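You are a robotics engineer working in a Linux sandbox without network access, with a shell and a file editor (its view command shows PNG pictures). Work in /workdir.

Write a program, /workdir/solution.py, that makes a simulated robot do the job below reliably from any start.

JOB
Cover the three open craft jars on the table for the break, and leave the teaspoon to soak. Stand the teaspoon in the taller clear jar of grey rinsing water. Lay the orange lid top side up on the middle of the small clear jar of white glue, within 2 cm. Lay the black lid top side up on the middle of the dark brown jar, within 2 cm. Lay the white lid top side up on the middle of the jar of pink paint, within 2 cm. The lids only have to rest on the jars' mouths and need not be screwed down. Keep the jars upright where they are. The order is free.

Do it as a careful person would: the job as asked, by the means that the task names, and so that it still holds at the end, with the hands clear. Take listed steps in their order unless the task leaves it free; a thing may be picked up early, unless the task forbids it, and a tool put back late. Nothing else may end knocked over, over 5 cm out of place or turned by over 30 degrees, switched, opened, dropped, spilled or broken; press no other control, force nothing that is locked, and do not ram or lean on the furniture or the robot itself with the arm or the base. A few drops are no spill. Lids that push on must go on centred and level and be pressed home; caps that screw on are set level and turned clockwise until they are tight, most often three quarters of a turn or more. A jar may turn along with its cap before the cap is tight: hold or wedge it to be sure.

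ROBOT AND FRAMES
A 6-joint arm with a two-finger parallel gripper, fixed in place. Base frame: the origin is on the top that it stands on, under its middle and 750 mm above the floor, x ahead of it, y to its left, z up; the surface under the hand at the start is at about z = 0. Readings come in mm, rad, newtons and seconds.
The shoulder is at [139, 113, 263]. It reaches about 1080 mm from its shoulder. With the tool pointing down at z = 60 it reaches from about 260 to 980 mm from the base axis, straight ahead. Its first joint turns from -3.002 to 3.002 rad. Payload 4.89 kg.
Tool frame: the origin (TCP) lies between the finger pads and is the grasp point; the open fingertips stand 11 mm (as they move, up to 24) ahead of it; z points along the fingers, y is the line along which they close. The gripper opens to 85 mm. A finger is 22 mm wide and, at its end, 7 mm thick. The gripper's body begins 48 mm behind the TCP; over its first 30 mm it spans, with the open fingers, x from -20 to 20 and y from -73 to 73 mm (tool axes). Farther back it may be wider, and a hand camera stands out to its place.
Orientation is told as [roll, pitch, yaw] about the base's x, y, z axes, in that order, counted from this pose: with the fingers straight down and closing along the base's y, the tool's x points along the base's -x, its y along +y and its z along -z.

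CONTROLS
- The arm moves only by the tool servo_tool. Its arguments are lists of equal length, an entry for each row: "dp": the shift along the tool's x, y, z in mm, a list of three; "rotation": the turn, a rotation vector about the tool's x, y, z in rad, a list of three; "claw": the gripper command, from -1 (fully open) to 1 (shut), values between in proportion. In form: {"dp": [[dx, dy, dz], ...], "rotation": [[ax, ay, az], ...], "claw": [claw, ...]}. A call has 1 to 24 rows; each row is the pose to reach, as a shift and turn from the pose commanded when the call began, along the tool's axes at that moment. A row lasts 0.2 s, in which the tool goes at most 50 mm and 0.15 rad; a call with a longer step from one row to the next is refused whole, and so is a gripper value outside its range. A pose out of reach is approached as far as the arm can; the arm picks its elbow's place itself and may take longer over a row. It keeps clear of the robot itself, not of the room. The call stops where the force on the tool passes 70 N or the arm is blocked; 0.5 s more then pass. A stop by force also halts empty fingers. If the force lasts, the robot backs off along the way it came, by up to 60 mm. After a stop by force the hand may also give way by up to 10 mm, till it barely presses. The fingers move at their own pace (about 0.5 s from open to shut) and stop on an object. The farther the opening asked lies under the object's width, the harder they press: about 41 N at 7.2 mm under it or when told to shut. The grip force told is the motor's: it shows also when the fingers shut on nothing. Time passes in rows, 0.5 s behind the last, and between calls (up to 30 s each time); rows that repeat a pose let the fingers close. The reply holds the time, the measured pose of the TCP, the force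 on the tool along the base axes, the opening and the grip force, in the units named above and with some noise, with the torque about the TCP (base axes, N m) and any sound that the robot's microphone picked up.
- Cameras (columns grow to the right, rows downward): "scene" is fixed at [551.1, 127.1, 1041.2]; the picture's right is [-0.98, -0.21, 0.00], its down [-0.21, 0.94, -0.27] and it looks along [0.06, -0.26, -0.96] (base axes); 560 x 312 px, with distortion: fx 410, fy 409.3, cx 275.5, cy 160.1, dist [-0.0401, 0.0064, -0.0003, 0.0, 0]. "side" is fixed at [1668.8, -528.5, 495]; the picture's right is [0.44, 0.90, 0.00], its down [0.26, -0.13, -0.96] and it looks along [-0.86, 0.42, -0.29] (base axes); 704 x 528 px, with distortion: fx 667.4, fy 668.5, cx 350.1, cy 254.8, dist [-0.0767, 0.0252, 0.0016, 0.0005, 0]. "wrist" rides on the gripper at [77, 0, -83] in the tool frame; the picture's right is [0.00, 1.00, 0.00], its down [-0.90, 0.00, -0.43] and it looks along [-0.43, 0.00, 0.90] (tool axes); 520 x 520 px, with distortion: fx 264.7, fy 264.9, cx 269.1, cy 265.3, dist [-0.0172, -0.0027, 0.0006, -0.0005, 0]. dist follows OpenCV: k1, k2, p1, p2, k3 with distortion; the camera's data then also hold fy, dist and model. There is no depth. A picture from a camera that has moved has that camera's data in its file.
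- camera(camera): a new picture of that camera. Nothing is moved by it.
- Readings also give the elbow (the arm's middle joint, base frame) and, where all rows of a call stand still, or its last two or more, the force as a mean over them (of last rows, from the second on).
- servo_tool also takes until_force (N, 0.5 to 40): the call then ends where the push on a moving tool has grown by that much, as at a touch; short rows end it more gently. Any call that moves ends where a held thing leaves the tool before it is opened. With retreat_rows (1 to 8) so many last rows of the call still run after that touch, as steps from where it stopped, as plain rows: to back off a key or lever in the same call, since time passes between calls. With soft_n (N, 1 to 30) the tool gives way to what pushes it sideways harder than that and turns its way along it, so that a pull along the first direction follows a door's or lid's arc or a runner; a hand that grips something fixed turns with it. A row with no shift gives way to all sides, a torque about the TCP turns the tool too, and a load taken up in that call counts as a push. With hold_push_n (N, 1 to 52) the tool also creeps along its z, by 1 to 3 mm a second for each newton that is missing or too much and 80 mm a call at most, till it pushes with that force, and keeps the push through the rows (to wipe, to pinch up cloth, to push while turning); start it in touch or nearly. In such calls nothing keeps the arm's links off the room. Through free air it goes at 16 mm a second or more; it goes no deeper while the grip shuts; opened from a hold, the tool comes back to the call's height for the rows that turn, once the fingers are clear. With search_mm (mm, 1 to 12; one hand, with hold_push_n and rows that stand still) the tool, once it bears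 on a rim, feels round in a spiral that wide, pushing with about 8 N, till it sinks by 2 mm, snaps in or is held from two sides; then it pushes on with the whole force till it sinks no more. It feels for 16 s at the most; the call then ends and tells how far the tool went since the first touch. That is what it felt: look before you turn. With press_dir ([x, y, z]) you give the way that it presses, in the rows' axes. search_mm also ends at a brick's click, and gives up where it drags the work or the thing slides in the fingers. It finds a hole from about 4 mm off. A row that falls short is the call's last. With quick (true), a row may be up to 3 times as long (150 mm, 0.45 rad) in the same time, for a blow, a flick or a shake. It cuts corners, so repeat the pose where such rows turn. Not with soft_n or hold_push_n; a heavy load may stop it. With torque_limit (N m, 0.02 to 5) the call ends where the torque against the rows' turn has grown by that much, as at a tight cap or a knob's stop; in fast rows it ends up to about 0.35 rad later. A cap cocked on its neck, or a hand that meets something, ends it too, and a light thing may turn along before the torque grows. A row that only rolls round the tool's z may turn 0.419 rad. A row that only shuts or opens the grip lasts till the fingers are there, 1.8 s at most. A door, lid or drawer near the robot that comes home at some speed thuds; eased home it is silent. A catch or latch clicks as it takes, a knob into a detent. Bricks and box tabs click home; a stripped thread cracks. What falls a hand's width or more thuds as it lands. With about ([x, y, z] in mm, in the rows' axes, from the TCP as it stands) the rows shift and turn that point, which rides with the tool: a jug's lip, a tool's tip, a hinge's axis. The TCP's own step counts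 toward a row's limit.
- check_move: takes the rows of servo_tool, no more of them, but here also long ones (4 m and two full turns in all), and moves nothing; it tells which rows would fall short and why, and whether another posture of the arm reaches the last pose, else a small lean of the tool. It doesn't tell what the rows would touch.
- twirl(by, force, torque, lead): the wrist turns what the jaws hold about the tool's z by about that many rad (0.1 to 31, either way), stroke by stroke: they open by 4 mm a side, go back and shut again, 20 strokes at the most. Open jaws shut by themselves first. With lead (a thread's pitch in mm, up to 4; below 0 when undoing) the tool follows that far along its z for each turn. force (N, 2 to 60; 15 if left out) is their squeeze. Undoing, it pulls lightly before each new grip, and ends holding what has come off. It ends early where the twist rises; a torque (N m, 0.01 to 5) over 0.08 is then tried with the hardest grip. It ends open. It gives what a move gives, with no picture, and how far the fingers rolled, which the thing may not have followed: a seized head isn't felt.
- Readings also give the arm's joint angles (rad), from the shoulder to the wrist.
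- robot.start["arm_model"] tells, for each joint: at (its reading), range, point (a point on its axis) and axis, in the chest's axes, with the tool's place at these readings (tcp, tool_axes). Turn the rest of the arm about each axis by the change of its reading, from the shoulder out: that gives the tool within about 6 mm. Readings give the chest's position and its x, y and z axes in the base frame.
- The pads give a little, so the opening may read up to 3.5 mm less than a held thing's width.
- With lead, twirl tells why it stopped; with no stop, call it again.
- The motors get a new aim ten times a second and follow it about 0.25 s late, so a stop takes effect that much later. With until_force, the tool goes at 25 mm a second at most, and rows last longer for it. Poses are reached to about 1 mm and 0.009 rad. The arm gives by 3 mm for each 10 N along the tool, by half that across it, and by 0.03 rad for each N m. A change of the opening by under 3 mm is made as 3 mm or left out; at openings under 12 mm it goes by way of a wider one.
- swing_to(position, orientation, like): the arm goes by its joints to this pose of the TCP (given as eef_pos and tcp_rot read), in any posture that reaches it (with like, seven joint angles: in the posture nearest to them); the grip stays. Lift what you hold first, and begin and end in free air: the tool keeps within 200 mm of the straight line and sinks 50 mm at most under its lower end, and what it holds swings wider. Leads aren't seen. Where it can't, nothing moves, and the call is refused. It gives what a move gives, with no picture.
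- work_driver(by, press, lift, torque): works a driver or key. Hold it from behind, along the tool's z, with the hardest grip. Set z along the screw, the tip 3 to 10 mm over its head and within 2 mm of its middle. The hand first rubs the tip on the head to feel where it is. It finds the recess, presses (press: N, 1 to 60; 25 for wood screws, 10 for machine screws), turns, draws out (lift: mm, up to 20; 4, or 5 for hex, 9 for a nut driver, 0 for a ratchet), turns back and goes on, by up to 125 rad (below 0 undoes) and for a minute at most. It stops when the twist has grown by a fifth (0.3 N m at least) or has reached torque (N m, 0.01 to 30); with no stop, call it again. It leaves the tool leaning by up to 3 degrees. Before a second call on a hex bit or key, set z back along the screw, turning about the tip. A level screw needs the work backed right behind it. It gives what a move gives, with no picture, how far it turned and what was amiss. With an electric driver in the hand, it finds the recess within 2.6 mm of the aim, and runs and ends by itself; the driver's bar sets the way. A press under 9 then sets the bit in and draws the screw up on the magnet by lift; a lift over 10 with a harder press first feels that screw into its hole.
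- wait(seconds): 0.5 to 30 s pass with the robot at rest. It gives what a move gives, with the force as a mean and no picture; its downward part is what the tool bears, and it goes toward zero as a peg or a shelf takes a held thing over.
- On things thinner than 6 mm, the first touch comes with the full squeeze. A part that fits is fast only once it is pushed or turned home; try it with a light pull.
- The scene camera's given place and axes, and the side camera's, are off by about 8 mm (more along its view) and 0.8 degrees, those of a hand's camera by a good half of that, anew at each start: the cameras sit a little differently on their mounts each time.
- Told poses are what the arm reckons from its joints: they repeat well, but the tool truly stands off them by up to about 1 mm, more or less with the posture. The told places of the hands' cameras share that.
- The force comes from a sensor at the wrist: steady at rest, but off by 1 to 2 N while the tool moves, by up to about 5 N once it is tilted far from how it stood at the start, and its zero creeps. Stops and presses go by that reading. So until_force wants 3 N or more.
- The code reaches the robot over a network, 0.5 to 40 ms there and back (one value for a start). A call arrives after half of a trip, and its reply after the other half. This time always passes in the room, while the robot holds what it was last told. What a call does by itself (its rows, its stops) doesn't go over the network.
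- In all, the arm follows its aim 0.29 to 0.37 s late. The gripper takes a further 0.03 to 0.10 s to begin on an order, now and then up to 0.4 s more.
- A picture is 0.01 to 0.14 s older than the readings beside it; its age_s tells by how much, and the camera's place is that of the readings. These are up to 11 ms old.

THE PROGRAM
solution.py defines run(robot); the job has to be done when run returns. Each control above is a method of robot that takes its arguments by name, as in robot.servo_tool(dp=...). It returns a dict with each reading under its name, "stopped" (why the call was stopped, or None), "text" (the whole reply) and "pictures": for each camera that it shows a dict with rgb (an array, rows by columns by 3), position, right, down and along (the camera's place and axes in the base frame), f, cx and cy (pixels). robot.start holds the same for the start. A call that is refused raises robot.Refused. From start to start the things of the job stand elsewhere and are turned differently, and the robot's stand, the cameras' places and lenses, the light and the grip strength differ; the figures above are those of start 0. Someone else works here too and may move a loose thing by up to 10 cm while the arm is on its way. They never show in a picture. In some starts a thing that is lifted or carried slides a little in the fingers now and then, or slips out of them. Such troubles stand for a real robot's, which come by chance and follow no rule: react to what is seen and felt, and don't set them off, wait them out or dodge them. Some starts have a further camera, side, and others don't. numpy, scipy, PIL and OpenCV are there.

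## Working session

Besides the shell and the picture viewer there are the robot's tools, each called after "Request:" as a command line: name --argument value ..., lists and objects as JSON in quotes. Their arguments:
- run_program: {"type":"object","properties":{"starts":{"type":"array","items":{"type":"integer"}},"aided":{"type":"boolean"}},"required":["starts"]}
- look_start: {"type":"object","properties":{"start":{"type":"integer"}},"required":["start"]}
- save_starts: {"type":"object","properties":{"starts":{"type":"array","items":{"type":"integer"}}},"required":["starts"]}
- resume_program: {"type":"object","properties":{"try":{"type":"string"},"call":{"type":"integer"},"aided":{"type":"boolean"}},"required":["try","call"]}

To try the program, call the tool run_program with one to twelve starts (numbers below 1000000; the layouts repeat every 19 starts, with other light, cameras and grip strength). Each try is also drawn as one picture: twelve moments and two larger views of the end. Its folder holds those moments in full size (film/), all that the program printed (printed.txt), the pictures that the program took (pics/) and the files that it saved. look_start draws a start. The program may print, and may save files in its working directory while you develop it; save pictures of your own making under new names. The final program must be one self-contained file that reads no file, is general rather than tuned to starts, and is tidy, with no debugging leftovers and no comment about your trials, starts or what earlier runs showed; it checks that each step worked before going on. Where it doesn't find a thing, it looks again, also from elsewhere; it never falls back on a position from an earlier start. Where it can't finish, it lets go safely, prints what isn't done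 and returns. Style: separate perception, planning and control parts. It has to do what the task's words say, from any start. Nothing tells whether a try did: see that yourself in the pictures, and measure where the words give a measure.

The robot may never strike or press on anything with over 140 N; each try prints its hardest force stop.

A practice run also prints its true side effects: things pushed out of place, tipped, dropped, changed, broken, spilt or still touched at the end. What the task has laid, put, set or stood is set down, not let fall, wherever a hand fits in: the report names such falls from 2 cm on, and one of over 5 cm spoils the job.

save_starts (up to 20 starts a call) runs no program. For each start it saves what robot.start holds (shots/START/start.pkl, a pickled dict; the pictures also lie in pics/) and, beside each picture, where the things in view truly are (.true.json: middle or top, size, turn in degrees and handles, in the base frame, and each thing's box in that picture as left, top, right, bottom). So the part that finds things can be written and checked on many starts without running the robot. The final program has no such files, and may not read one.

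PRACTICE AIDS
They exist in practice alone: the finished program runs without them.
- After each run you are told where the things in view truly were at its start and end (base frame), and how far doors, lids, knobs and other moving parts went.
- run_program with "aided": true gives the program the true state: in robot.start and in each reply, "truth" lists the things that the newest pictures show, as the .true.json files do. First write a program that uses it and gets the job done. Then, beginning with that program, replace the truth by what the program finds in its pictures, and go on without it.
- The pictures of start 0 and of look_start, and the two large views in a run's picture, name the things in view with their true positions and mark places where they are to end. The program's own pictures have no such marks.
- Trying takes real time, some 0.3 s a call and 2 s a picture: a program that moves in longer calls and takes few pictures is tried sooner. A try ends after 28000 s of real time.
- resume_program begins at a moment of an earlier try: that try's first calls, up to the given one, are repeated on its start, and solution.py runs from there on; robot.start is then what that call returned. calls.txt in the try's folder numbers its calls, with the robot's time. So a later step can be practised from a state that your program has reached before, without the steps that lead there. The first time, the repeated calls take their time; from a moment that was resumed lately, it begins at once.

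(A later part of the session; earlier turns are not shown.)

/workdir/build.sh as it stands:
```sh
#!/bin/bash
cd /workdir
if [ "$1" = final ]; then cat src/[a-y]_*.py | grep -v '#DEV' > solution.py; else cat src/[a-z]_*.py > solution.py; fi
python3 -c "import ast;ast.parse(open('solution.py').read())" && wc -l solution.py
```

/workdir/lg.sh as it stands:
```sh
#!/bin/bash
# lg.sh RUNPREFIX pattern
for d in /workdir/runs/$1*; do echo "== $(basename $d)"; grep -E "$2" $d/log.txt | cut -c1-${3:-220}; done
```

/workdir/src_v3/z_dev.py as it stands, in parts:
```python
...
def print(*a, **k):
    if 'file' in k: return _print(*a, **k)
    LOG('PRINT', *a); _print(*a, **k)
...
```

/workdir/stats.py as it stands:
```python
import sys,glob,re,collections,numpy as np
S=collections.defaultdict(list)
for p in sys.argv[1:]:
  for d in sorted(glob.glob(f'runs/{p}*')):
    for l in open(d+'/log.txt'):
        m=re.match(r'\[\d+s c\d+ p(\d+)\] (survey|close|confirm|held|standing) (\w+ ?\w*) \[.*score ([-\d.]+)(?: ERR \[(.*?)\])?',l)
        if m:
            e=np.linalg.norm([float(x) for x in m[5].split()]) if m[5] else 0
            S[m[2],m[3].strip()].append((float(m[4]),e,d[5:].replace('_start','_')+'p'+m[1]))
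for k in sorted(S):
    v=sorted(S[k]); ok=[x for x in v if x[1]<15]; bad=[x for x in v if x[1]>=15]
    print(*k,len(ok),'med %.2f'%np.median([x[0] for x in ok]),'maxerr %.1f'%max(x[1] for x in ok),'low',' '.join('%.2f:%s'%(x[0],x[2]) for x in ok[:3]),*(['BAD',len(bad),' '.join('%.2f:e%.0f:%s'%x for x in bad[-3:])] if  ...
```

Request:
run_program --starts '[0,7]' --aided true

```text
start 0: the program ran to its end; ended at 95 s after 59 calls; force stops 0; side effects: none; picture: runs/016_start0/film.png
truly, at the start (base frame, mm): teaspoon middle [921.0, 55.0, 7.0], turned -77.0 degrees; water jar middle [638.0, -237.0, 40.0], turned -169.0 degrees; glue jar lid middle [670.0, 70.0, 7.0], turned 90.0 degrees; glue jar middle [471.0, -61.0, 25.0], turned 20.0 degrees; resin jar lid middle [510.0, 70.0, 7.0], turned 90.0 degrees; resin jar middle [710.0, -26.0, 25.0], turned -23.0 degrees; pink paint jar lid middle [800.0, 80.0, 7.0], turned 90.0 degrees; pink paint jar middle [650.0, -119.0, 25.0], turned 18.0 degrees; sponge middle [390.0, -175.0, 16.0]; sequin sachet middle [337.0, -328.0, 10.0], turned 87.0 degrees; stopper middle [305.0, -322.0, 10.0], turned -147.0 degrees; steel dish middle [321.0, -342.0, 6.0], turned 90.0 degrees; glitter tube middle [313.0, -343.0, 8.0], turned -147.0 degrees; foam brush middle [229.0, -307.0, 13.0], turned 106.0 degrees; plywood plaque middle [610.0, -379.0, 3.0], turned 90.0 degrees; foam brush middle [201.0, -326.0, 15.0], turned 94.0 degrees
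truly, at the end (base frame, mm): teaspoon middle [921.0, 55.0, 7.0], turned -77.0 degrees; water jar middle [638.0, -237.0, 40.0], turned -169.0 degrees; glue jar lid middle [448.0, -106.0, 30.0], turned -167.0 degrees; glue jar middle [471.0, -61.0, 25.0], turned 20.0 degrees; resin jar lid middle [510.0, 70.0, 7.0], turned 90.0 degrees; resin jar middle [710.0, -26.0, 25.0], turned -23.0 degrees; pink paint jar lid middle [800.0, 80.0, 7.0], turned 90.0 degrees; pink paint jar middle [650.0, -119.0, 25.0], turned 18.0 degrees; sponge middle [390.0, -175.0, 16.0]; sequin sachet middle [337.0, -328.0, 10.0], turned 87.0 degrees; stopper middle [305.0, -322.0, 10.0], turned -147.0 degrees; steel dish middle [321.0, -342.0, 6.0], turned 90.0 degrees; glitter tube middle [313.0, -343.0, 8.0], turned -147.0 degrees; foam brush middle [229.0, -307.0, 13.0], turned 106.0 degrees; plywood plaque middle [610.0, -379.0, 3.0], turned 90.0 degrees; foam brush middle [201.0, -326.0, 15.0], turned 94.0 degrees
truly, parts that move: wheel plate turns from 0 (shut) to 360 (open) degrees: -0 at the start, -0 to -0 on the way, -0 at the end; punch lever turns from 0 (shut) to 18 (open) degrees: -0 at the start, -0 to -0 on the way, -0 at the end; glue trigger slides from 0 (shut) to 10 (open) mm: -0 at the start, -0 to -0 on the way, -0 at the end; hot glue stick slides from 0 (shut) to 40 (open) mm: 0 at the start, 0 to 0 on the way, 0 at the end
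Stopped early: forced
there is no way to set it down
there is no way to set it down
there is no way to set it down
Not done: the orange lid is not on the glue jar.
Not done: the black lid is not on the brown jar.
Not done: the white lid is not on the paint jar.
Not done: the teaspoon is not in the water jar.

start 7: the program ran to its end; ended at 104 s after 59 calls; force stops 0; side effects: none; picture: runs/016_start7/film.png
truly, at the start (base frame, mm): teaspoon middle [721.0, -608.0, 7.0], turned 131.0 degrees; water jar middle [368.0, -561.0, 40.0], turned -36.0 degrees; glue jar lid middle [488.0, -389.0, 7.0], turned 45.0 degrees; glue jar middle [310.0, -328.0, 25.0], turned 29.0 degrees; resin jar lid middle [375.0, -276.0, 7.0], turned 45.0 degrees; resin jar middle [545.0, -607.0, 25.0], turned 108.0 degrees; pink paint jar lid middle [587.0, -474.0, 7.0], turned 45.0 degrees; pink paint jar middle [236.0, -239.0, 25.0], turned 150.0 degrees; big clay pot middle [-4.0, -753.0, 86.0], turned 45.0 degrees; plywood plaque middle [128.0, -664.0, 3.0], turned 45.0 degrees; sponge middle [117.0, -364.0, 16.0]; plywood plaque middle [188.0, -724.0, 3.0], turned 45.0 degrees; sequin sachet middle [-29.0, -435.0, 10.0], turned 42.0 degrees; wheel plate middle [-4.0, -753.0, 44.0], turned to -0.0 degrees (shut 0.0, open 360.0); steel dish middle [-50.0, -433.0, 6.0], turned 45.0 degrees; glitter tube middle [-57.0, -429.0, 8.0], turned 168.0 degrees
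truly, at the end (base frame, mm): teaspoon middle [721.0, -608.0, 7.0], turned 131.0 degrees; water jar middle [368.0, -561.0, 40.0], turned -36.0 degrees; glue jar lid middle [140.0, -540.0, 7.0], turned -135.0 degrees; glue jar middle [310.0, -328.0, 25.0], turned 29.0 degrees; resin jar lid middle [375.0, -276.0, 7.0], turned 45.0 degrees; resin jar middle [545.0, -607.0, 25.0], turned 108.0 degrees; pink paint jar lid middle [587.0, -474.0, 7.0], turned 45.0 degrees; pink paint jar middle [236.0, -239.0, 25.0], turned 150.0 degrees; big clay pot middle [-4.0, -753.0, 86.0], turned 45.0 degrees; plywood plaque middle [128.0, -664.0, 3.0], turned 45.0 degrees; sponge middle [117.0, -364.0, 16.0]; plywood plaque middle [188.0, -724.0, 3.0], turned 45.0 degrees; sequin sachet middle [-29.0, -435.0, 10.0], turned 42.0 degrees; wheel plate middle [-4.0, -753.0, 44.0], turned to -0.0 degrees (shut 0.0, open 360.0); steel dish middle [-50.0, -433.0, 6.0], turned 45.0 degrees; glitter tube middle [-57.0, -429.0, 8.0], turned 168.0 degrees
truly, parts that move: wheel plate turns from 0 (shut) to 360 (open) degrees: -0 at the start, -0 to -0 on the way, -0 at the end; glue trigger slides from 0 (shut) to 10 (open) mm: -0 at the start, -0 to -0 on the way, -0 at the end; glue gun power key slides from 0 (shut) to 3 (open) mm: -0 at the start, -0 to -0 on the way, -0 at the end
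Stopped early: forced
there is no way to set it down
there is no way to set it down
there is no way to set it down
Not done: the orange lid is not on the glue jar.
Not done: the black lid is not on the brown jar.
Not done: the white lid is not on the paint jar.
Not done: the teaspoon is not in the water jar.
```

```bash
cd /workdir && ./build.sh && tail -3 solution.py
```

```text
1697 solution.py
    LOG('END cpu', round(time.process_time() - t))
    open('log.txt', 'w').write(''.join(STATE['lines']))
    pickle.dump(dict(shots=STATE['shots'], mount=STATE['job'].mount, start={k: v for k, v in robot.start.items()}), open('dev.pkl', 'wb'))
```

Request:
run_program --starts '[62,63,64,65,66,67,68,69,70,71,72,73]' --aided true

```text
start 62: the program ran to its end; ended at 260 s after 215 calls; force stops 0; side effects: none; picture: runs/017_start62/film.png
truly, at the start (base frame, mm): teaspoon middle [958.0, -55.0, 7.0], turned -37.0 degrees; water jar middle [792.0, -189.0, 40.0], turned 3.0 degrees; glue jar lid middle [670.0, 70.0, 7.0], turned 90.0 degrees; glue jar middle [366.0, 25.0, 25.0], turned -107.0 degrees; resin jar lid middle [510.0, 70.0, 7.0], turned 90.0 degrees; resin jar middle [693.0, -84.0, 25.0], turned 89.0 degrees; pink paint jar lid middle [800.0, 80.0, 7.0], turned 90.0 degrees; pink paint jar middle [539.0, -21.0, 25.0], turned 39.0 degrees; sponge middle [390.0, -175.0, 16.0]
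truly, at the end (base frame, mm): teaspoon middle [798.0, -177.0, 59.0], turned -122.0 degrees; water jar middle [792.0, -189.0, 40.0], turned 3.0 degrees; glue jar lid middle [367.0, 25.0, 50.0], turned -145.0 degrees; glue jar middle [367.0, 25.0, 25.0], turned -107.0 degrees; resin jar lid middle [692.0, -84.0, 50.0], turned 80.0 degrees; resin jar middle [692.0, -84.0, 25.0], turned 89.0 degrees; pink paint jar lid middle [542.0, -19.0, 50.0], turned 101.0 degrees; pink paint jar middle [542.0, -19.0, 25.0], turned 38.0 degrees; sponge middle [390.0, -175.0, 16.0]
truly, parts that move: glue trigger slides from 0 (shut) to 10 (open) mm: -0 at the start, -0 to -0 on the way, -0 at the end; punch lever turns from 0 (shut) to 18 (open) degrees: -0 at the start, -0 to -0 on the way, -0 at the end; glue gun power key slides from 0 (shut) to 3 (open) mm: -0 at the start, -0 to -0 on the way, -0 at the end

start 63: the program ran to its end; ended at 299 s after 217 calls; force stops 0; side effects: none; picture: runs/017_start63/film.png
truly, at the start (base frame, mm): teaspoon middle [917.0, 65.0, 7.0], turned -76.0 degrees; water jar middle [634.0, -266.0, 40.0], turned 89.0 degrees; glue jar lid middle [620.0, 70.0, 7.0], turned 90.0 degrees; glue jar middle [457.0, -19.0, 25.0], turned 144.0 degrees; resin jar lid middle [460.0, 70.0, 7.0], turned 90.0 degrees; resin jar middle [760.0, -91.0, 25.0], turned -160.0 degrees; pink paint jar lid middle [750.0, 80.0, 7.0], turned 90.0 degrees; pink paint jar middle [545.0, -95.0, 25.0], turned -177.0 degrees
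truly, at the end (base frame, mm): teaspoon middle [649.0, -251.0, 64.0], turned -134.0 degrees; water jar middle [634.0, -266.0, 40.0], turned 89.0 degrees; glue jar lid middle [458.0, -18.0, 50.0], turned 51.0 degrees; glue jar middle [458.0, -18.0, 25.0], turned 144.0 degrees; resin jar lid middle [760.0, -91.0, 50.0], turned 90.0 degrees; resin jar middle [760.0, -91.0, 25.0], turned -160.0 degrees; pink paint jar lid middle [545.0, -95.0, 50.0], turned 65.0 degrees; pink paint jar middle [545.0, -95.0, 25.0], turned -177.0 degrees
truly, parts that move: punch lever turns from 0 (shut) to 18 (open) degrees: -0 at the start, -0 to -0 on the way, -0 at the end; glue gun power key slides from 0 (shut) to 3 (open) mm: -0 at the start, -0 to -0 on the way, -0 at the end; wheel plate turns from 0 (shut) to 360 (open) degrees: -0 at the start, -0 to -0 on the way, -0 at the end

start 64: the program ran to its end; ended at 266 s after 214 calls; force stops 0; side effects: none; picture: runs/017_start64/film.png
truly, at the start (base frame, mm): teaspoon middle [721.0, -608.0, 7.0], turned 131.0 degrees; water jar middle [368.0, -561.0, 40.0], turned -36.0 degrees; glue jar lid middle [488.0, -389.0, 7.0], turned 45.0 degrees; glue jar middle [310.0, -328.0, 25.0], turned 29.0 degrees; resin jar lid middle [375.0, -276.0, 7.0], turned 45.0 degrees; resin jar middle [545.0, -607.0, 25.0], turned 108.0 degrees; pink paint jar lid middle [587.0, -474.0, 7.0], turned 45.0 degrees; pink paint jar middle [236.0, -239.0, 25.0], turned 150.0 degrees; sponge middle [117.0, -364.0, 16.0]; rubber stamp middle [371.0, -760.0, 39.0], turned 135.0 degrees; plywood plaque middle [128.0, -664.0, 3.0], turned 45.0 degrees; plywood plaque middle [188.0, -724.0, 3.0], turned 45.0 degrees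; mount card middle [251.0, -795.0, 1.0], turned 135.0 degrees
truly, at the end (base frame, mm): teaspoon middle [378.0, -568.0, 59.0], turned 147.0 degrees; water jar middle [368.0, -561.0, 40.0], turned -36.0 degrees; glue jar lid middle [309.0, -328.0, 50.0], turned 20.0 degrees; glue jar middle [309.0, -328.0, 25.0], turned 29.0 degrees; resin jar lid middle [546.0, -607.0, 50.0], turned 55.0 degrees; resin jar middle [546.0, -607.0, 25.0], turned 108.0 degrees; pink paint jar lid middle [236.0, -238.0, 50.0], turned 141.0 degrees; pink paint jar middle [236.0, -238.0, 25.0], turned 150.0 degrees; sponge middle [117.0, -364.0, 16.0]; rubber stamp middle [371.0, -760.0, 39.0], turned 135.0 degrees; plywood plaque middle [128.0, -664.0, 3.0], turned 45.0 degrees; plywood plaque middle [188.0, -724.0, 3.0], turned 45.0 degrees; mount card middle [251.0, -795.0, 1.0], turned 135.0 degrees; ink pad middle [499.0, -795.0, 8.0], turned 135.0 degrees
truly, parts that move: wheel plate turns from 0 (shut) to 360 (open) degrees: -0 at the start, -0 to -0 on the way, -0 at the end; glue trigger slides from 0 (shut) to 10 (open) mm: -0 at the start, -0 to -0 on the way, -0 at the end; punch lever turns from 0 (shut) to 18 (open) degrees: -0 at the start, -0 to -0 on the way, -0 at the end

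start 65: the program ran to its end; ended at 239 s after 202 calls; force stops 0; side effects: none; picture: runs/017_start65/film.png
truly, at the start (base frame, mm): teaspoon middle [566.0, -677.0, 7.0], turned 162.0 degrees; water jar middle [319.0, -569.0, 40.0], turned 147.0 degrees; glue jar lid middle [523.0, -424.0, 7.0], turned 45.0 degrees; glue jar middle [267.0, -257.0, 25.0], turned 105.0 degrees; resin jar lid middle [410.0, -311.0, 7.0], turned 45.0 degrees; resin jar middle [426.0, -529.0, 25.0], turned 144.0 degrees; pink paint jar lid middle [622.0, -509.0, 7.0], turned 45.0 degrees; pink paint jar middle [371.0, -405.0, 25.0], turned 71.0 degrees; sponge middle [152.0, -400.0, 16.0]; plywood plaque middle [163.0, -699.0, 3.0], turned 45.0 degrees; sequin sachet middle [7.0, -470.0, 10.0], turned 42.0 degrees; stopper middle [-12.0, -444.0, 10.0], turned 168.0 degrees; steel dish middle [-15.0, -469.0, 6.0], turned 45.0 degrees; glitter tube middle [-22.0, -464.0, 8.0], turned 168.0 degrees; plywood plaque middle [223.0, -760.0, 3.0], turned 45.0 degrees; big clay pot middle [32.0, -788.0, 86.0], turned 45.0 degrees
truly, at the end (base frame, mm): teaspoon middle [339.0, -581.0, 65.0], turned 148.0 degrees; water jar middle [319.0, -569.0, 40.0], turned 147.0 degrees; glue jar lid middle [267.0, -256.0, 50.0], turned 140.0 degrees; glue jar middle [267.0, -256.0, 25.0], turned 105.0 degrees; resin jar lid middle [426.0, -529.0, 50.0], turned 35.0 degrees; resin jar middle [426.0, -529.0, 25.0], turned 144.0 degrees; pink paint jar lid middle [371.0, -406.0, 50.0], turned 36.0 degrees; pink paint jar middle [371.0, -406.0, 25.0], turned 71.0 degrees; sponge middle [152.0, -400.0, 16.0]; plywood plaque middle [163.0, -699.0, 3.0], turned 45.0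 degrees; sequin sachet middle [7.0, -470.0, 10.0], turned 42.0 degrees; stopper middle [-12.0, -444.0, 10.0], turned 168.0 degrees; steel dish middle [-15.0, -469.0, 6.0], turned 45.0 degrees; glitter tube middle [-22.0, -464.0, 8.0], turned 168.0 degrees; plywood plaque middle [223.0, -760.0, 3.0], turned 45.0 degrees; big clay pot middle [32.0, -788.0, 86.0], turned 45.0 degrees
truly, parts that move: glue trigger slides from 0 (shut) to 10 (open) mm: -0 at the start, -0 to -0 on the way, -0 at the end; glue gun power key slides from 0 (shut) to 3 (open) mm: -0 at the start, -0 to -0 on the way, -0 at the end; punch lever turns from 0 (shut) to 18 (open) degrees: -0 at the start, -0 to -0 on the way, -0 at the end

start 66: the program ran to its end; ended at 248 s after 200 calls; force stops 0; side effects: none; picture: runs/017_start66/film.png
truly, at the start (base frame, mm): teaspoon middle [933.0, -63.0, 7.0], turned -38.0 degrees; water jar middle [520.0, -255.0, 40.0], turned -22.0 degrees; glue jar lid middle [670.0, 70.0, 7.0], turned 90.0 degrees; glue jar middle [560.0, -23.0, 25.0], turned -120.0 degrees; resin jar lid middle [510.0, 70.0, 7.0], turned 90.0 degrees; resin jar middle [806.0, 0.0, 25.0], turned 2.0 degrees; pink paint jar lid middle [800.0, 80.0, 7.0], turned 90.0 degrees; pink paint jar middle [659.0, -30.0, 25.0], turned -158.0 degrees
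truly, at the end (base frame, mm): teaspoon middle [530.0, -246.0, 59.0], turned -151.0 degrees; water jar middle [520.0, -255.0, 40.0], turned -22.0 degrees; glue jar lid middle [560.0, -22.0, 50.0], turned 90.0 degrees; glue jar middle [560.0, -22.0, 25.0], turned -120.0 degrees; resin jar lid middle [806.0, 0.0, 50.0], turned 99.0 degrees; resin jar middle [806.0, 0.0, 25.0], turned 2.0 degrees; pink paint jar lid middle [659.0, -30.0, 50.0], turned 71.0 degrees; pink paint jar middle [659.0, -30.0, 25.0], turned -158.0 degrees
truly, parts that move: wheel plate turns from 0 (shut) to 360 (open) degrees: -0 at the start, -0 to -0 on the way, -0 at the end; glue trigger slides from 0 (shut) to 10 (open) mm: -0 at the start, -0 to -0 on the way, -0 at the end; punch lever turns from 0 (shut) to 18 (open) degrees: -0 at the start, -0 to -0 on the way, -0 at the end; glue gun power key slides from 0 (shut) to 3 (open) mm: -0 at the start, -0 to -0 on the way, -0 at the end
the teaspoon is no longer where it was

start 67: the program ran to its end; ended at 270 s after 211 calls; force stops 0; side effects: none; picture: runs/017_start67/film.png
truly, at the start (base frame, mm): teaspoon middle [918.0, 68.0, 7.0], turned -139.0 degrees; water jar middle [849.0, -150.0, 40.0], turned 97.0 degrees; glue jar lid middle [670.0, 70.0, 7.0], turned 90.0 degrees; glue jar middle [419.0, 37.0, 25.0], turned -93.0 degrees; resin jar lid middle [510.0, 70.0, 7.0], turned 90.0 degrees; resin jar middle [689.0, -33.0, 25.0], turned -55.0 degrees; pink paint jar lid middle [800.0, 80.0, 7.0], turned 90.0 degrees; pink paint jar middle [530.0, -29.0, 25.0], turned 76.0 degrees; plywood plaque middle [610.0, -379.0, 3.0], turned 90.0 degrees; big clay pot middle [580.0, -535.0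, 86.0], turned 90.0 degrees; sponge middle [390.0, -175.0, 16.0]; plywood plaque middle [695.0, -379.0, 3.0], turned 90.0 degrees; wheel plate middle [580.0, -535.0, 44.0], turned to -0.0 degrees (shut 0.0, open 360.0); sequin sachet middle [337.0, -328.0, 10.0], turned 87.0 degrees; steel dish middle [321.0, -342.0, 6.0], turned 90.0 degrees; glitter tube middle [313.0, -344.0, 8.0], turned -147.0 degrees
truly, at the end (base frame, mm): teaspoon middle [861.0, -155.0, 59.0], turned 162.0 degrees; water jar middle [849.0, -150.0, 40.0], turned 97.0 degrees; glue jar lid middle [419.0, 37.0, 50.0], turned 166.0 degrees; glue jar middle [419.0, 37.0, 25.0], turned -93.0 degrees; resin jar lid middle [689.0, -34.0, 50.0], turned 90.0 degrees; resin jar middle [689.0, -34.0, 25.0], turned -55.0 degrees; pink paint jar lid middle [530.0, -29.0, 50.0], turned 55.0 degrees; pink paint jar middle [530.0, -29.0, 25.0], turned 76.0 degrees; plywood plaque middle [610.0, -379.0, 3.0], turned 90.0 degrees; big clay pot middle [580.0, -535.0, 86.0], turned 90.0 degrees; sponge middle [390.0, -175.0, 16.0]; plywood plaque middle [695.0, -379.0, 3.0], turned 90.0 degrees; wheel plate middle [580.0, -535.0, 44.0], turned to -0.0 degrees (shut 0.0, open 360.0); sequin sachet middle [337.0, -328.0, 10.0], turned 87.0 degrees; steel dish middle [321.0, -342.0, 6.0], turned 90.0 degrees; glitter tube middle [313.0, -344.0, 8.0], turned -147.0 degrees
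truly, parts that move: wheel plate turns from 0 (shut) to 360 (open) degrees: -0 at the start, -0 to -0 on the way, -0 at the end; glue gun power key slides from 0 (shut) to 3 (open) mm: -0 at the start, -0 to -0 on the way, -0 at the end; glue trigger slides from 0 (shut) to 10 (open) mm: -0 at the start, -0 to -0 on the way, -0 at the end

start 68: the program ran to its end; ended at 254 s after 202 calls; force stops 0; side effects: none; picture: runs/017_start68/film.png
truly, at the start (base frame, mm): teaspoon middle [-4.0, 941.0, 7.0], turned 178.0 degrees; water jar middle [195.0, 625.0, 40.0], turned -32.0 degrees; glue jar lid middle [-70.0, 620.0, 7.0], turned 180.0 degrees; glue jar middle [-89.0, 177.0, 25.0], turned 149.0 degrees; resin jar lid middle [-70.0, 460.0, 7.0], turned 180.0 degrees; resin jar middle [43.0, 827.0, 25.0], turned 87.0 degrees; pink paint jar lid middle [-80.0, 750.0, 7.0], turned 180.0 degrees; pink paint jar middle [81.0, 604.0, 25.0], turned -113.0 degrees
truly, at the end (base frame, mm): teaspoon middle [216.0, 631.0, 64.0], turned -165.0 degrees; water jar middle [195.0, 625.0, 40.0], turned -32.0 degrees; glue jar lid middle [-88.0, 177.0, 50.0], turned -34.0 degrees; glue jar middle [-88.0, 177.0, 25.0], turned 149.0 degrees; resin jar lid middle [43.0, 827.0, 50.0], turned 95.0 degrees; resin jar middle [43.0, 827.0, 25.0], turned 87.0 degrees; pink paint jar lid middle [81.0, 604.0, 50.0], turned 170.0 degrees; pink paint jar middle [81.0, 604.0, 25.0], turned -113.0 degrees
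truly, parts that move: wheel plate turns from 0 (shut) to 360 (open) degrees: -0 at the start, -0 to -0 on the way, -0 at the end; glue trigger slides from 0 (shut) to 10 (open) mm: -0 at the start, -0 to -0 on the way, -0 at the end; glue gun power key slides from 0 (shut) to 3 (open) mm: -0 at the start, -0 to -0 on the way, -0 at the end; punch lever turns from 0 (shut) to 18 (open) degrees: -0 at the start, -0 to -0 on the way, -0 at the end

start 69: the program ran to its end; ended at 223 s after 186 calls; force stops 0; side effects: none; picture: runs/017_start69/film.png
truly, at the start (base frame, mm): teaspoon middle [677.0, -599.0, 7.0], turned -84.0 degrees; water jar middle [255.0, -516.0, 40.0], turned -17.0 degrees; glue jar lid middle [488.0, -389.0, 7.0], turned 45.0 degrees; glue jar middle [265.0, -204.0, 25.0], turned -36.0 degrees; resin jar lid middle [375.0, -276.0, 7.0], turned 45.0 degrees; resin jar middle [467.0, -588.0, 25.0], turned 111.0 degrees; pink paint jar lid middle [587.0, -474.0, 7.0], turned 45.0 degrees; pink paint jar middle [354.0, -462.0, 25.0], turned 84.0 degrees; sponge middle [117.0, -364.0, 16.0]
truly, at the end (base frame, mm): teaspoon middle [278.0, -504.0, 67.0], turned -153.0 degrees; water jar middle [255.0, -516.0, 40.0], turned -17.0 degrees; glue jar lid middle [264.0, -204.0, 50.0], turned 180.0 degrees; glue jar middle [264.0, -204.0, 25.0], turned -36.0 degrees; resin jar lid middle [467.0, -588.0, 50.0], turned 35.0 degrees; resin jar middle [467.0, -588.0, 25.0], turned 111.0 degrees; pink paint jar lid middle [354.0, -462.0, 50.0], turned 36.0 degrees; pink paint jar middle [354.0, -462.0, 25.0], turned 83.0 degrees; sponge middle [117.0, -364.0, 16.0]
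truly, parts that move: glue trigger slides from 0 (shut) to 10 (open) mm: -0 at the start, -0 to -0 on the way, -0 at the end; glue gun power key slides from 0 (shut) to 3 (open) mm: -0 at the start, -0 to -0 on the way, -0 at the end; wheel plate turns from 0 (shut) to 360 (open) degrees: -0 at the start, -0 to -0 on the way, -0 at the end

start 70: the program ran to its end; ended at 231 s after 187 calls; force stops 0; side effects: none; picture: runs/017_start70/film.png
truly, at the start (base frame, mm): teaspoon middle [826.0, -134.0, 7.0], turned 84.0 degrees; water jar middle [523.0, -165.0, 40.0], turned -72.0 degrees; glue jar lid middle [620.0, 70.0, 7.0], turned 90.0 degrees; glue jar middle [379.0, 78.0, 25.0], turned 107.0 degrees; resin jar lid middle [460.0, 70.0, 7.0], turned 90.0 degrees; resin jar middle [925.0, -84.0, 25.0], turned -110.0 degrees; pink paint jar lid middle [750.0, 80.0, 7.0], turned 90.0 degrees; pink paint jar middle [551.0, -27.0, 25.0], turned 124.0 degrees; sponge middle [340.0, -175.0, 16.0]; plywood plaque middle [560.0, -379.0, 3.0], turned 90.0 degrees; big clay pot middle [530.0, -535.0, 86.0], turned 90.0 degrees; plywood plaque middle [645.0, -379.0, 3.0], turned 90.0 degrees; sequin sachet middle [287.0, -328.0, 10.0], turned 87.0 degrees; stopper middle [255.0, -322.0, 10.0], turned -147.0 degrees; steel dish middle [271.0, -342.0, 6.0], turned 90.0 degrees; glitter tube middle [263.0, -344.0, 8.0], turned -147.0 degrees
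truly, at the end (base frame, mm): teaspoon middle [529.0, -180.0, 59.0], turned 111.0 degrees; water jar middle [524.0, -168.0, 40.0], turned -68.0 degrees; glue jar lid middle [378.0, 79.0, 50.0], turned -153.0 degrees; glue jar middle [378.0, 79.0, 25.0], turned 108.0 degrees; resin jar lid middle [925.0, -84.0, 50.0], turned -29.0 degrees; resin jar middle [925.0, -84.0, 25.0], turned -110.0 degrees; pink paint jar lid middle [551.0, -27.0, 50.0], turned 84.0 degrees; pink paint jar middle [551.0, -27.0, 25.0], turned 124.0 degrees; sponge middle [340.0, -175.0, 16.0]; plywood plaque middle [560.0, -379.0, 3.0], turned 90.0 degrees; big clay pot middle [530.0, -535.0, 86.0], turned 90.0 degrees; plywood plaque middle [645.0, -379.0, 3.0], turned 90.0 degrees; sequin sachet middle [287.0, -328.0, 10.0], turned 87.0 degrees; stopper middle [255.0, -322.0, 10.0], turned -147.0 degrees; steel dish middle [271.0, -342.0, 6.0], turned 90.0 degrees; glitter tube middle [263.0, -344.0, 8.0], turned -147.0 degrees
truly, parts that move: wheel plate turns from 0 (shut) to 360 (open) degrees: -0 at the start, -0 to -0 on the way, -0 at the end; punch lever turns from 0 (shut) to 18 (open) degrees: -0 at the start, -0 to -0 on the way, -0 at the end; glue trigger slides from 0 (shut) to 10 (open) mm: -0 at the start, -0 to -0 on the way, -0 at the end; hot glue stick slides from 0 (shut) to 40 (open) mm: 0 at the start, 0 to 0 on the way, 0 at the end; glue gun power key slides from 0 (shut) to 3 (open) mm: -0 at the start, -0 to -0 on the way, -0 at the end

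start 71: the program ran to its end; ended at 234 s after 188 calls; force stops 0; side effects: none; picture: runs/017_start71/film.png
truly, at the start (base frame, mm): teaspoon middle [720.0, -29.0, 7.0], turned -38.0 degrees; water jar middle [751.0, -249.0, 40.0], turned -178.0 degrees; glue jar lid middle [670.0, 70.0, 7.0], turned 90.0 degrees; glue jar middle [326.0, -85.0, 25.0], turned -9.0 degrees; resin jar lid middle [510.0, 70.0, 7.0], turned 90.0 degrees; resin jar middle [915.0, -87.0, 25.0], turned 96.0 degrees; pink paint jar lid middle [800.0, 80.0, 7.0], turned 90.0 degrees; pink paint jar middle [400.0, 85.0, 25.0], turned -174.0 degrees
truly, at the end (base frame, mm): teaspoon middle [758.0, -238.0, 59.0], turned -120.0 degrees; water jar middle [751.0, -249.0, 40.0], turned -178.0 degrees; glue jar lid middle [325.0, -85.0, 50.0], turned -154.0 degrees; glue jar middle [325.0, -85.0, 25.0], turned -9.0 degrees; resin jar lid middle [915.0, -87.0, 50.0], turned 176.0 degrees; resin jar middle [915.0, -87.0, 25.0], turned 96.0 degrees; pink paint jar lid middle [401.0, 84.0, 50.0], turned 19.0 degrees; pink paint jar middle [401.0, 84.0, 25.0], turned -174.0 degrees
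truly, parts that move: wheel plate turns from 0 (shut) to 360 (open) degrees: -0 at the start, -0 to -0 on the way, -0 at the end; punch lever turns from 0 (shut) to 18 (open) degrees: -0 at the start, -0 to -0 on the way, -0 at the end; glue gun power key slides from 0 (shut) to 3 (open) mm: -0 at the start, -0 to -0 on the way, -0 at the end

start 72: the program ran to its end; ended at 272 s after 215 calls; force stops 0; side effects: none; picture: runs/017_start72/film.png
truly, at the start (base frame, mm): teaspoon middle [922.0, 68.0, 7.0], turned 133.0 degrees; water jar middle [549.0, -242.0, 40.0], turned -167.0 degrees; glue jar lid middle [670.0, 70.0, 7.0], turned 90.0 degrees; glue jar middle [221.0, -102.0, 25.0], turned -20.0 degrees; resin jar lid middle [510.0, 70.0, 7.0], turned 90.0 degrees; resin jar middle [674.0, -23.0, 25.0], turned -72.0 degrees; pink paint jar lid middle [800.0, 80.0, 7.0], turned 90.0 degrees; pink paint jar middle [542.0, -105.0, 25.0], turned 123.0 degrees; sponge middle [390.0, -175.0, 16.0]
truly, at the end (base frame, mm): teaspoon middle [557.0, -252.0, 59.0], turned 134.0 degrees; water jar middle [549.0, -242.0, 40.0], turned -167.0 degrees; glue jar lid middle [220.0, -102.0, 50.0], turned -24.0 degrees; glue jar middle [220.0, -102.0, 25.0], turned -19.0 degrees; resin jar lid middle [674.0, -23.0, 50.0], turned 90.0 degrees; resin jar middle [674.0, -23.0, 25.0], turned -72.0 degrees; pink paint jar lid middle [542.0, -105.0, 50.0], turned 80.0 degrees; pink paint jar middle [542.0, -105.0, 25.0], turned 123.0 degrees; sponge middle [390.0, -175.0, 16.0]
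truly, parts that move: wheel plate turns from 0 (shut) to 360 (open) degrees: -0 at the start, -0 to -0 on the way, -0 at the end; punch lever turns from 0 (shut) to 18 (open) degrees: -0 at the start, -0 to -0 on the way, -0 at the end
the teaspoon is no longer where it was

start 73: the program ran to its end; ended at 226 s after 183 calls; force stops 0; side effects: none; picture: runs/017_start73/film.png
truly, at the start (base frame, mm): teaspoon middle [742.0, -639.0, 7.0], turned -103.0 degrees; water jar middle [172.0, -549.0, 40.0], turned 143.0 degrees; glue jar lid middle [523.0, -424.0, 7.0], turned 45.0 degrees; glue jar middle [226.0, -227.0, 25.0], turned 97.0 degrees; resin jar lid middle [410.0, -311.0, 7.0], turned 45.0 degrees; resin jar middle [509.0, -546.0, 25.0], turned -85.0 degrees; pink paint jar lid middle [622.0, -509.0, 7.0], turned 45.0 degrees; pink paint jar middle [407.0, -455.0, 25.0], turned -56.0 degrees; sponge middle [152.0, -400.0, 16.0]; sequin sachet middle [7.0, -470.0, 10.0], turned 42.0 degrees; stopper middle [-12.0, -444.0, 10.0], turned 168.0 degrees; glitter tube middle [-22.0, -464.0, 8.0], turned 168.0 degrees; steel dish middle [-15.0, -469.0, 6.0], turned 45.0 degrees; foam brush middle [-56.0, -379.0, 13.0], turned 61.0 degrees; foam brush middle [-89.0, -373.0, 15.0], turned 49.0 degrees
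truly, at the end (base frame, mm): teaspoon middle [184.0, -550.0, 59.0], turned 176.0 degrees; water jar middle [172.0, -549.0, 40.0], turned 143.0 degrees; glue jar lid middle [226.0, -227.0, 50.0], turned -175.0 degrees; glue jar middle [226.0, -227.0, 25.0], turned 97.0 degrees; resin jar lid middle [509.0, -546.0, 50.0], turned 45.0 degrees; resin jar middle [509.0, -546.0, 25.0], turned -85.0 degrees; pink paint jar lid middle [406.0, -456.0, 50.0], turned 35.0 degrees; pink paint jar middle [406.0, -456.0, 25.0], turned -56.0 degrees; sponge middle [152.0, -400.0, 16.0]; sequin sachet middle [7.0, -470.0, 10.0], turned 42.0 degrees; stopper middle [-12.0, -444.0, 10.0], turned 168.0 degrees; glitter tube middle [-22.0, -464.0, 8.0], turned 168.0 degrees; steel dish middle [-15.0, -469.0, 6.0], turned 45.0 degrees; foam brush middle [-56.0, -379.0, 13.0], turned 61.0 degrees; foam brush middle [-89.0, -373.0, 15.0], turned 49.0 degrees
truly, parts that move: punch lever turns from 0 (shut) to 18 (open) degrees: -0 at the start, -0 to -0 on the way, -0 at the end; glue trigger slides from 0 (shut) to 10 (open) mm: -0 at the start, -0 to -0 on the way, -0 at the end; wheel plate turns from 0 (shut) to 360 (open) degrees: -0 at the start, -0 to -0 on the way, -0 at the end
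```

```bash
cd /workdir && python3 stats.py 017; ./lg.sh 017 "PRINT|SOUND|SURVEY|SWING|CRASH|dip|follow|STAND|ASIDE" 200; grep -n "white lid\|paint jar\|wrench\|in hand" runs/017_start62/log.txt | sed -n 1,40p | cut -c1-200
```

```text
close black lid 36 med 0.92 maxerr 2.2 low 0.86:017_63p32 0.87:017_64p21 0.90:017_65p21
close brown jar 12 med 0.98 maxerr 2.1 low 0.98:017_68p24 0.98:017_67p25 0.98:017_71p25
close glue jar 12 med 0.65 maxerr 2.0 low 0.58:017_72p16 0.60:017_73p16 0.62:017_69p16
close orange lid 36 med 0.92 maxerr 2.1 low 0.88:017_68p51 0.88:017_68p18 0.89:017_69p48
close paint jar 13 med 0.68 maxerr 2.1 low 0.61:017_71p34 0.64:017_63p45 0.65:017_72p34
close teaspoon 18 med 0.77 maxerr 3.1 low 0.69:017_63p50 0.70:017_73p39 0.71:017_72p45
close water jar 12 med 0.65 maxerr 1.4 low 0.58:017_70p43 0.61:017_66p49 0.62:017_68p46
close white lid 36 med 0.86 maxerr 2.2 low 0.80:017_64p37 0.81:017_66p58 0.81:017_65p56
confirm black lid 24 med 0.90 maxerr 2.5 low 0.78:017_70p23 0.83:017_72p23 0.87:017_64p22
confirm orange lid 24 med 0.94 maxerr 2.4 low 0.87:017_72p14 0.92:017_68p13 0.92:017_65p14
confirm teaspoon 32 med 0.81 maxerr 3.2 low 0.52:017_73p40 0.61:017_64p41 0.62:017_63p52 BAD 2 0.05:e48:017_66p40 0.12:e83:017_72p40
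confirm water jar 12 med 0.59 maxerr 2.5 low 0.53:017_66p50 0.54:017_64p48 0.55:017_70p44
confirm white lid 24 med 0.75 maxerr 2.6 low 0.62:017_70p32 0.64:017_67p32 0.65:017_62p32
held black lid 24 med 0.85 maxerr 2.6 low 0.74:017_72p26 0.78:017_68p25 0.78:017_70p26
held orange lid 24 med 0.90 maxerr 2.9 low 0.86:017_67p17 0.86:017_67p16 0.86:017_68p15
held teaspoon 24 med 0.82 maxerr 9.8 low 0.63:017_67p48 0.69:017_66p49 0.69:017_65p47
held white lid 26 med 0.73 maxerr 6.3 low 0.40:017_65p34 0.63:017_62p37 0.65:017_66p34
standing teaspoon 24 med 0.95 maxerr 8.6 low 0.79:017_69p54 0.84:017_68p57 0.87:017_69p46
survey black lid 12 med 0.93 maxerr 1.8 low 0.92:017_63p21 0.92:017_64p10 0.92:017_65p10
survey brown jar 13 med 0.91 maxerr 2.4 low 0.86:017_68p9 0.87:017_71p10 0.87:017_72p10
survey glue jar 13 med 0.61 maxerr 2.0 low 0.55:017_66p10 0.56:017_68p9 0.57:017_69p10
survey orange lid 13 med 0.91 maxerr 1.9 low 0.90:017_63p21 0.90:017_72p10 0.90:017_66p10
survey paint jar 13 med 0.59 maxerr 1.9 low 0.54:017_63p21 0.56:017_73p10 0.56:017_66p10
survey teaspoon 13 med 0.74 maxerr 3.9 low 0.67:017_62p10 0.67:017_63p21 0.67:017_63p10
survey water jar 13 med 0.55 maxerr 1.6 low 0.52:017_64p10 0.52:017_70p10 0.53:017_68p9
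survey white lid 13 med 0.87 maxerr 1.7 low 0.83:017_66p10 0.86:017_63p21 0.86:017_63p10
== 017_start62
[227s c187 p47] STAND True [ 0.8  0.5 -1.2]
== 017_start63
[268s c189 p55] STAND True [ 0.5 -0.2 -1.5]
== 017_start64
[201s c160 p41] ASIDE True [ 0.2 -0.2  0.9]
[234s c186 p48] STAND True [-0.6 -0.  -1.8]
== 017_start65
[178s c148 p41] ASIDE True [-0.1 -0.3  0.5]
[210s c174 p48] STAND True [-0.2  0.  -4.7]
== 017_start66
[175s c141 p40] PRINT the teaspoon is no longer where it was
[216s c172 p50] STAND True [ 0.3  0.  -4.1]
== 017_start67
[202s c157 p41] ASIDE True [ 0.2 -0.2  1. ]
[237s c183 p48] STAND True [-0.1  0.3 -1.5]
== 017_start68
[186s c148 p40] ASIDE True [-0.5 -0.   1. ]
[220s c174 p47] STAND True [ 0.4  0.6 -1.5]
== 017_start69
[193s c158 p44] STAND True [ 0.6 -0.2 -5.5]
== 017_start70
[195s c158 p44] STAND True [  0.4  -0.2 -13. ]
== 017_start71
[196s c160 p44] STAND True [ 0.6  0.2 -1.7]
== 017_start72
[194s c156 p40] PRINT the teaspoon is no longer where it was
[239s c187 p50] STAND True [-0.2  0.2 -1.5]
== 017_start73
[196s c155 p44] STAND True [ 0.4 -0.1 -0.5]
3:[34s c34 p10] survey white lid [799.9  81.2   7. ] slope 0.0 score 0.88 ERR [-0.1  1.2  0. ] tilt 0
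6:[34s c34 p10] survey paint jar [538.6 -19.7  25. ] slope 0.0 score 0.61 ERR [-0.4  1.3  0. ] tilt 0
16:[75s c53 p16] in hand change [-0.6  0.9 -0.1] [-0.1  0.4  0.3]
18:[78s c57 p17] in hand change [-0.1  0.1 -0.1] [-0.   0.1 -0.3]
21:[82s c60 p17]    wrench [-0.2  0.5  0.1] [-80. -10.   0.] [ 100. -800.    0.]
33:[110s c87 p25] in hand change [-0.8  0.9 -1.2] [ 0.8 -0.3  0. ]
35:[114s c91 p26] in hand change [ 0.3 -0.1  0.1] [ 0.3  0.4 -0. ]
41:[128s c105 p30] found white lid [(array([800.2,  81.4,   0. ]), 0.86)]
42:[128s c105 p30] close white lid [800.2  81.4   7. ] slope 0.0 score 0.86 ERR [0.2 1.4 0. ] tilt 0
43:[132s c110 p31] confirm white lid [800.4  81.3   7. ] slope 0.0 score 0.85 ERR [0.4 1.3 0. ] tilt 0
44:[136s c112 p32] confirm white lid [800.4  81.2   7. ] slope 0.0 score 0.65 ERR [0.4 1.2 0. ] tilt 0
45:[137s c113 p32] grip white lid 63.7 21.8 [-0.3  0.7  0. ] [0.6, -0.6, 0.1]
46:[142s c119 p34] found paint jar [(array([539.8, -20.6,   0. ]), 0.72)]
47:[142s c119 p34] close paint jar [539.8 -20.6  25. ] slope 0.0 score 0.72 ERR [0.8 0.4 0. ] tilt 0
48:[142s c119 p34] in hand change [ 0.4  0.8 -1.1] [ 1.4  0.3 -0. ]
49:[142s c119 p34] held white lid [ 550.3 -100.4  119.5] slope 1.2 score 0.68 ERR [0.3 1.6 0.5] tilt 2
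50:[146s c123 p35] in hand change [ 0.1 -0.2 -0.5] [ 1.   0.3 -0.2]
51:[146s c123 p35] held white lid [540.2 -21.1  64.3] slope 0.9 score 0.76 ERR [0.2 0.9 1.3] tilt 1
52:[149s c125 p35] SEAT white lid True [ 0.6 -0.2  3.6]
53:[151s c126 p35]    wrench [-0.9  0.   3.2] [ 30. -70.   0.] [21.9  9.4 -0. ]
54:[154s c129 p35] SEAT white lid True [-0.2 -0.2  3.1]
55:[155s c130 p35]    wrench [-0.2  0.   2.6] [  0. -60. -10.] [23.1  0.  -0. ]
56:[159s c133 p35] SEAT white lid True [-0.4  0.1  3.7]
57:[160s c134 p35]    wrench [-1.2 -0.3  3.2] [ 10. -20. -20.] [ 6.2  3.1 -0. ]
58:[164s c137 p35] SEAT white lid True [ 0.5 -0.2  5.1]
59:[165s c138 p35]    wrench [ 0.2 -0.5  0.2] [ 60.  30. -20.] [-150.  300.    0.]
60:[166s c139 p35] SEAT white lid True [-0.3  0.1  3.9]
61:[167s c140 p35]    wrench [-0.8 -0.2  2.9] [ 10.   0. -10.] [-0.   3.4  0. ]
62:[171s c143 p35] SEAT white lid True [0.4 0.  5. ]
63:[172s c144 p35]    wrench [ 0.1 -0.1  0.4] [ 10. -10. -10.] [25. 25. -0.]
64:[176s c150 p37] found paint jar [(array([542. , -17.8,   0. ]), 0.72)]
65:[176s c150 p37] close paint jar [542.  -17.8  25. ] slope 0.0 score 0.72 ERR [0.  1.2 0. ] tilt 0
66:[176s c150 p37] in hand change [ 0.6  0.1 -0.4] [-0.   9.7  0.3]
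67:[176s c150 p37] held white lid [566.  -97.3 121.4] slope 10.6 score 0.63 ERR [0.  0.7 1.4] tilt 10
68:[180s c154 p38] in hand change [-0.4  0.   0.2] [-0.4 -0.2  0.3]
69:[180s c154 p38] held white lid [542.2 -17.6  64.1] slope 0.2 score 0.73 ERR [0.2 1.4 1.1] tilt 0
70:[184s c156 p38] SEAT white lid True [ 0.1 -0.6  0.6]
71:[190s c163 p40] found white lid [(array([542.2, -17.9,  42.8]), 0.9)]
72:[190s c163 p40] close white lid [542.2 -17.8  49.8] slope 0.6 score 0.90 ERR [ 0.2  1.2 -0.2] tilt 0
73:[190s c163 p40] RESULT white lid True
```

```bash
cd /workdir && grep -A18 "RESULT white lid" runs/017_start70/log.txt | head -24 | cut -c1-250
```

```text
[161s c134 p37] RESULT white lid True
[165s c139 p39] found teaspoon [(array([ 827.5, -134. ,   -0. ]), 0.79), (array([ 827.5, -134. ,    0. ]), 0.79), (array([ 827.4, -134. ,   -0.1]), 0.76)]
[165s c139 p39] close teaspoon [ 827.2 -134.     7. ] slope 2.8 score 0.79 ERR [ 1.2 -0.  -0. ] tilt 0
[174s c144 p40] confirm teaspoon [ 827.3 -133.4    7. ] slope 2.8 score 0.82 ERR [ 1.3  0.6 -0. ] tilt 0
[177s c146 p41] confirm teaspoon [ 827.5 -132.6    7. ] slope 2.8 score 0.78 ERR [ 1.5  1.4 -0. ] tilt 0
[178s c147 p41] grip teaspoon 8.5 19.8 [-0.1  0.7 -0.2] [0.6, 0.3, 1.1]
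[184s c153 p43] found water jar [(array([ 523.9, -166.1,    0. ]), 0.58)]
[184s c153 p43] close water jar [ 523.9 -166.1   40. ] slope 0.0 score 0.58 ERR [ 0.9 -1.1  0. ] tilt 0
[184s c153 p43] in hand change [ 0.4  0.7 -0.8] [1.9 1.1 1.2]
[184s c153 p43] held teaspoon [ 461.5 -178.7  134.8] slope 14.0 score 0.84 ERR [ 0.5 -0.7 -0.2] tilt 15
[188s c156 p44] confirm water jar [ 524.1 -166.8   40. ] slope 0.0 score 0.55 ERR [ 1.1 -1.8  0. ] tilt 0
[188s c156 p44] in hand change [-0.7 -0.4  0.3] [ 0.  -0.1  0. ]
[188s c156 p44] held teaspoon [ 528.8 -183.3  164.6] slope 68.3 score 0.82 ERR [ 0.8 -0.3  0.6] tilt 70
[195s c158 p44] STAND True [  0.4  -0.2 -13. ]
[196s c159 p44] TRUTH moved teaspoon [526.0, -175.0, 61.0] {'name': 'teaspoon', 'centre': [529.0, -180.0, 59.0], 'size': [140.0, 29.0, 14.0], 'yaw': 111.0, 'tilt': 53, 'foot_top_z': [-1.0, 119.0], 'handles': [[533.0, -191.0, 74.0]]}
[202s c165 p46] standing teaspoon [ 529.7 -183.1   57.9] slope 53.2 score 0.98 ERR [ 0.7 -3.1 -1.1] tilt 53
[202s c165 p46] RESULT teaspoon True
[208s c170 p48] found orange lid [(array([379.3,  77.7,  43.5]), 0.92)]
[208s c170 p48] close orange lid [379.2  77.7  50.5] slope 0.6 score 0.92 ERR [ 1.2 -1.3  0.5] tilt 0
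--
[220s c180 p52] RESULT white lid True
[224s c185 p54] standing teaspoon [ 528.5 -188.1   61.8] slope 121.8 score 0.94 ERR [-0.5 -8.1  2.8] tilt 53
[224s c185 p54] RESULT teaspoon True
[231s c187 p54] END cpu 39
```

```bash
cd /workdir && grep -h "STAND" runs/01[3457]*/log.txt | awk '{print $(NF)}' | tr -d ']' | sort -n | tr '\n' ' '; echo; grep -H "held teaspoon" runs/01[3457]*/log.txt | python3 -c "
import sys,re
for l in sys.stdin:
    m=re.search(r'ERR \[(.*?)\]',l)
    if m:
        e=[float(x) for x in m[1].split()]
        if max(map(abs,e))>3.5: print(l.strip()[5:170])
"; grep "p3[3-6]" runs/017_start65/log.txt | cut -c1-200; grep survey runs/017_start63/log.txt | cut -c1-150
```

```text
-13.6 -5.5 -5.3 -4.7 -4.1 -3.4 -3.3 -3.1 -2.6 -2.4 -2.2 -2.1 -1.9 -1.8 -1.8 -1.8 -1.7 -1.7 -1.7 -1.7 -1.6 -1.5 -1.5 -1.5 -1.5 -1.5 -1.4 -1.3 -1.2 -1.2 -0.9 -0.7 -0.5 -0.5 -0.3 -0.2 -0.1    
014_start38/log.txt:[212s c172 p51] held teaspoon [ 647.4 -224.5  163.9] slope 69.2 score 0.79 ERR [ 0.4 -0.5 -4.1] tilt 69
014_start44/log.txt:[212s c170 p50] held teaspoon [ 644.2 -252.5  163. ] slope 68.5 score 0.65 ERR [ 0.2  1.5 -4. ] tilt 70
015_start60/log.txt:[182s c154 p44] held teaspoon [ 369.3 -561.   164.3] slope 67.0 score 0.83 ERR [ 4.3 -1.  -2.7] tilt 73
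017_start69/log.txt:[187s c156 p44] held teaspoon [ 273.8 -505.1  159.4] slope 75.3 score 0.70 ERR [ 0.8  1.9 -9.6] tilt 72
[137s c117 p34] found paint jar [(array([ 370.2, -404.9,    0. ]), 0.69)]
[137s c117 p34] close paint jar [ 370.2 -404.9   25. ] slope 0.0 score 0.69 ERR [-0.8  0.1  0. ] tilt 0
[137s c117 p34] in hand change [ 0.6 -0.4 -1.7] [ 0.8  0.2 -1.3]
[137s c117 p34] held white lid [ 297.3 -441.7  120.7] slope 0.9 score 0.40 ERR [-0.7  0.3 -6.3] tilt 1
[141s c121 p35] in hand change [-0.1  0.3 -6.7] [-0.6 -1.  -0.2]
[141s c121 p35] held white lid [ 370.2 -404.9   71.2] slope 1.4 score 0.74 ERR [-0.8  0.1  1.2] tilt 2
[144s c123 p35] SEAT white lid True [-0.  -0.1  1.2]
[35s c34 p10] survey orange lid [620.1  69.7   7. ] slope 0.0 score 0.91 ERR [ 0.1 -0.3  0. ] tilt 0
[35s c34 p10] survey white lid [750.2  80.    7. ] slope 0.0 score 0.86 ERR [0.2 0.  0. ] tilt 0
[35s c34 p10] survey glue jar [457.2 -19.5  25. ] slope 0.0 score 0.61 ERR [ 0.2 -0.5  0. ] tilt 0
[35s c34 p10] survey brown jar [759.9 -91.2  25. ] slope 0.0 score 0.91 ERR [-0.1 -0.2  0. ] tilt 0
[35s c34 p10] survey paint jar [544.8 -95.4  25. ] slope 0.0 score 0.57 ERR [-0.2 -0.4  0. ] tilt 0
[35s c34 p10] survey water jar [ 635.1 -266.3   40. ] slope 0.0 score 0.53 ERR [ 1.1 -0.3  0. ] tilt 0
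[35s c34 p10] survey teaspoon [917.   63.9   7.1] slope 1.5 score 0.67 ERR [ 0.  -1.1  0.1] tilt 0
[95s c68 p21] survey orange lid [620.   69.6   7. ] slope 0.0 score 0.90 ERR [ 0.  -0.4  0. ] tilt 0
[95s c68 p21] survey black lid [459.9  69.5   7. ] slope 0.0 score 0.92 ERR [-0.1 -0.5  0. ] tilt 0
[95s c68 p21] survey white lid [750.1  80.1   7. ] slope 0.0 score 0.86 ERR [0.1 0.1 0. ] tilt 0
[95s c68 p21] survey glue jar [457.3 -19.5  25. ] slope 0.0 score 0.60 ERR [ 0.3 -0.5  0. ] tilt 0
[95s c68 p21] survey brown jar [759.9 -91.2  25. ] slope 0.0 score 0.92 ERR [-0.1 -0.2  0. ] tilt 0
[95s c68 p21] survey paint jar [544.9 -95.6  25. ] slope 0.0 score 0.54 ERR [-0.1 -0.6  0. ] tilt 0
[95s c68 p21] survey water jar [ 635.2 -266.3   40. ] slope 0.0 score 0.53 ERR [ 1.2 -0.3  0. ] tilt 0
[95s c68 p21] survey teaspoon [917.   63.9   7. ] slope 2.5 score 0.67 ERR [-0.  -1.1  0. ] tilt 0
```

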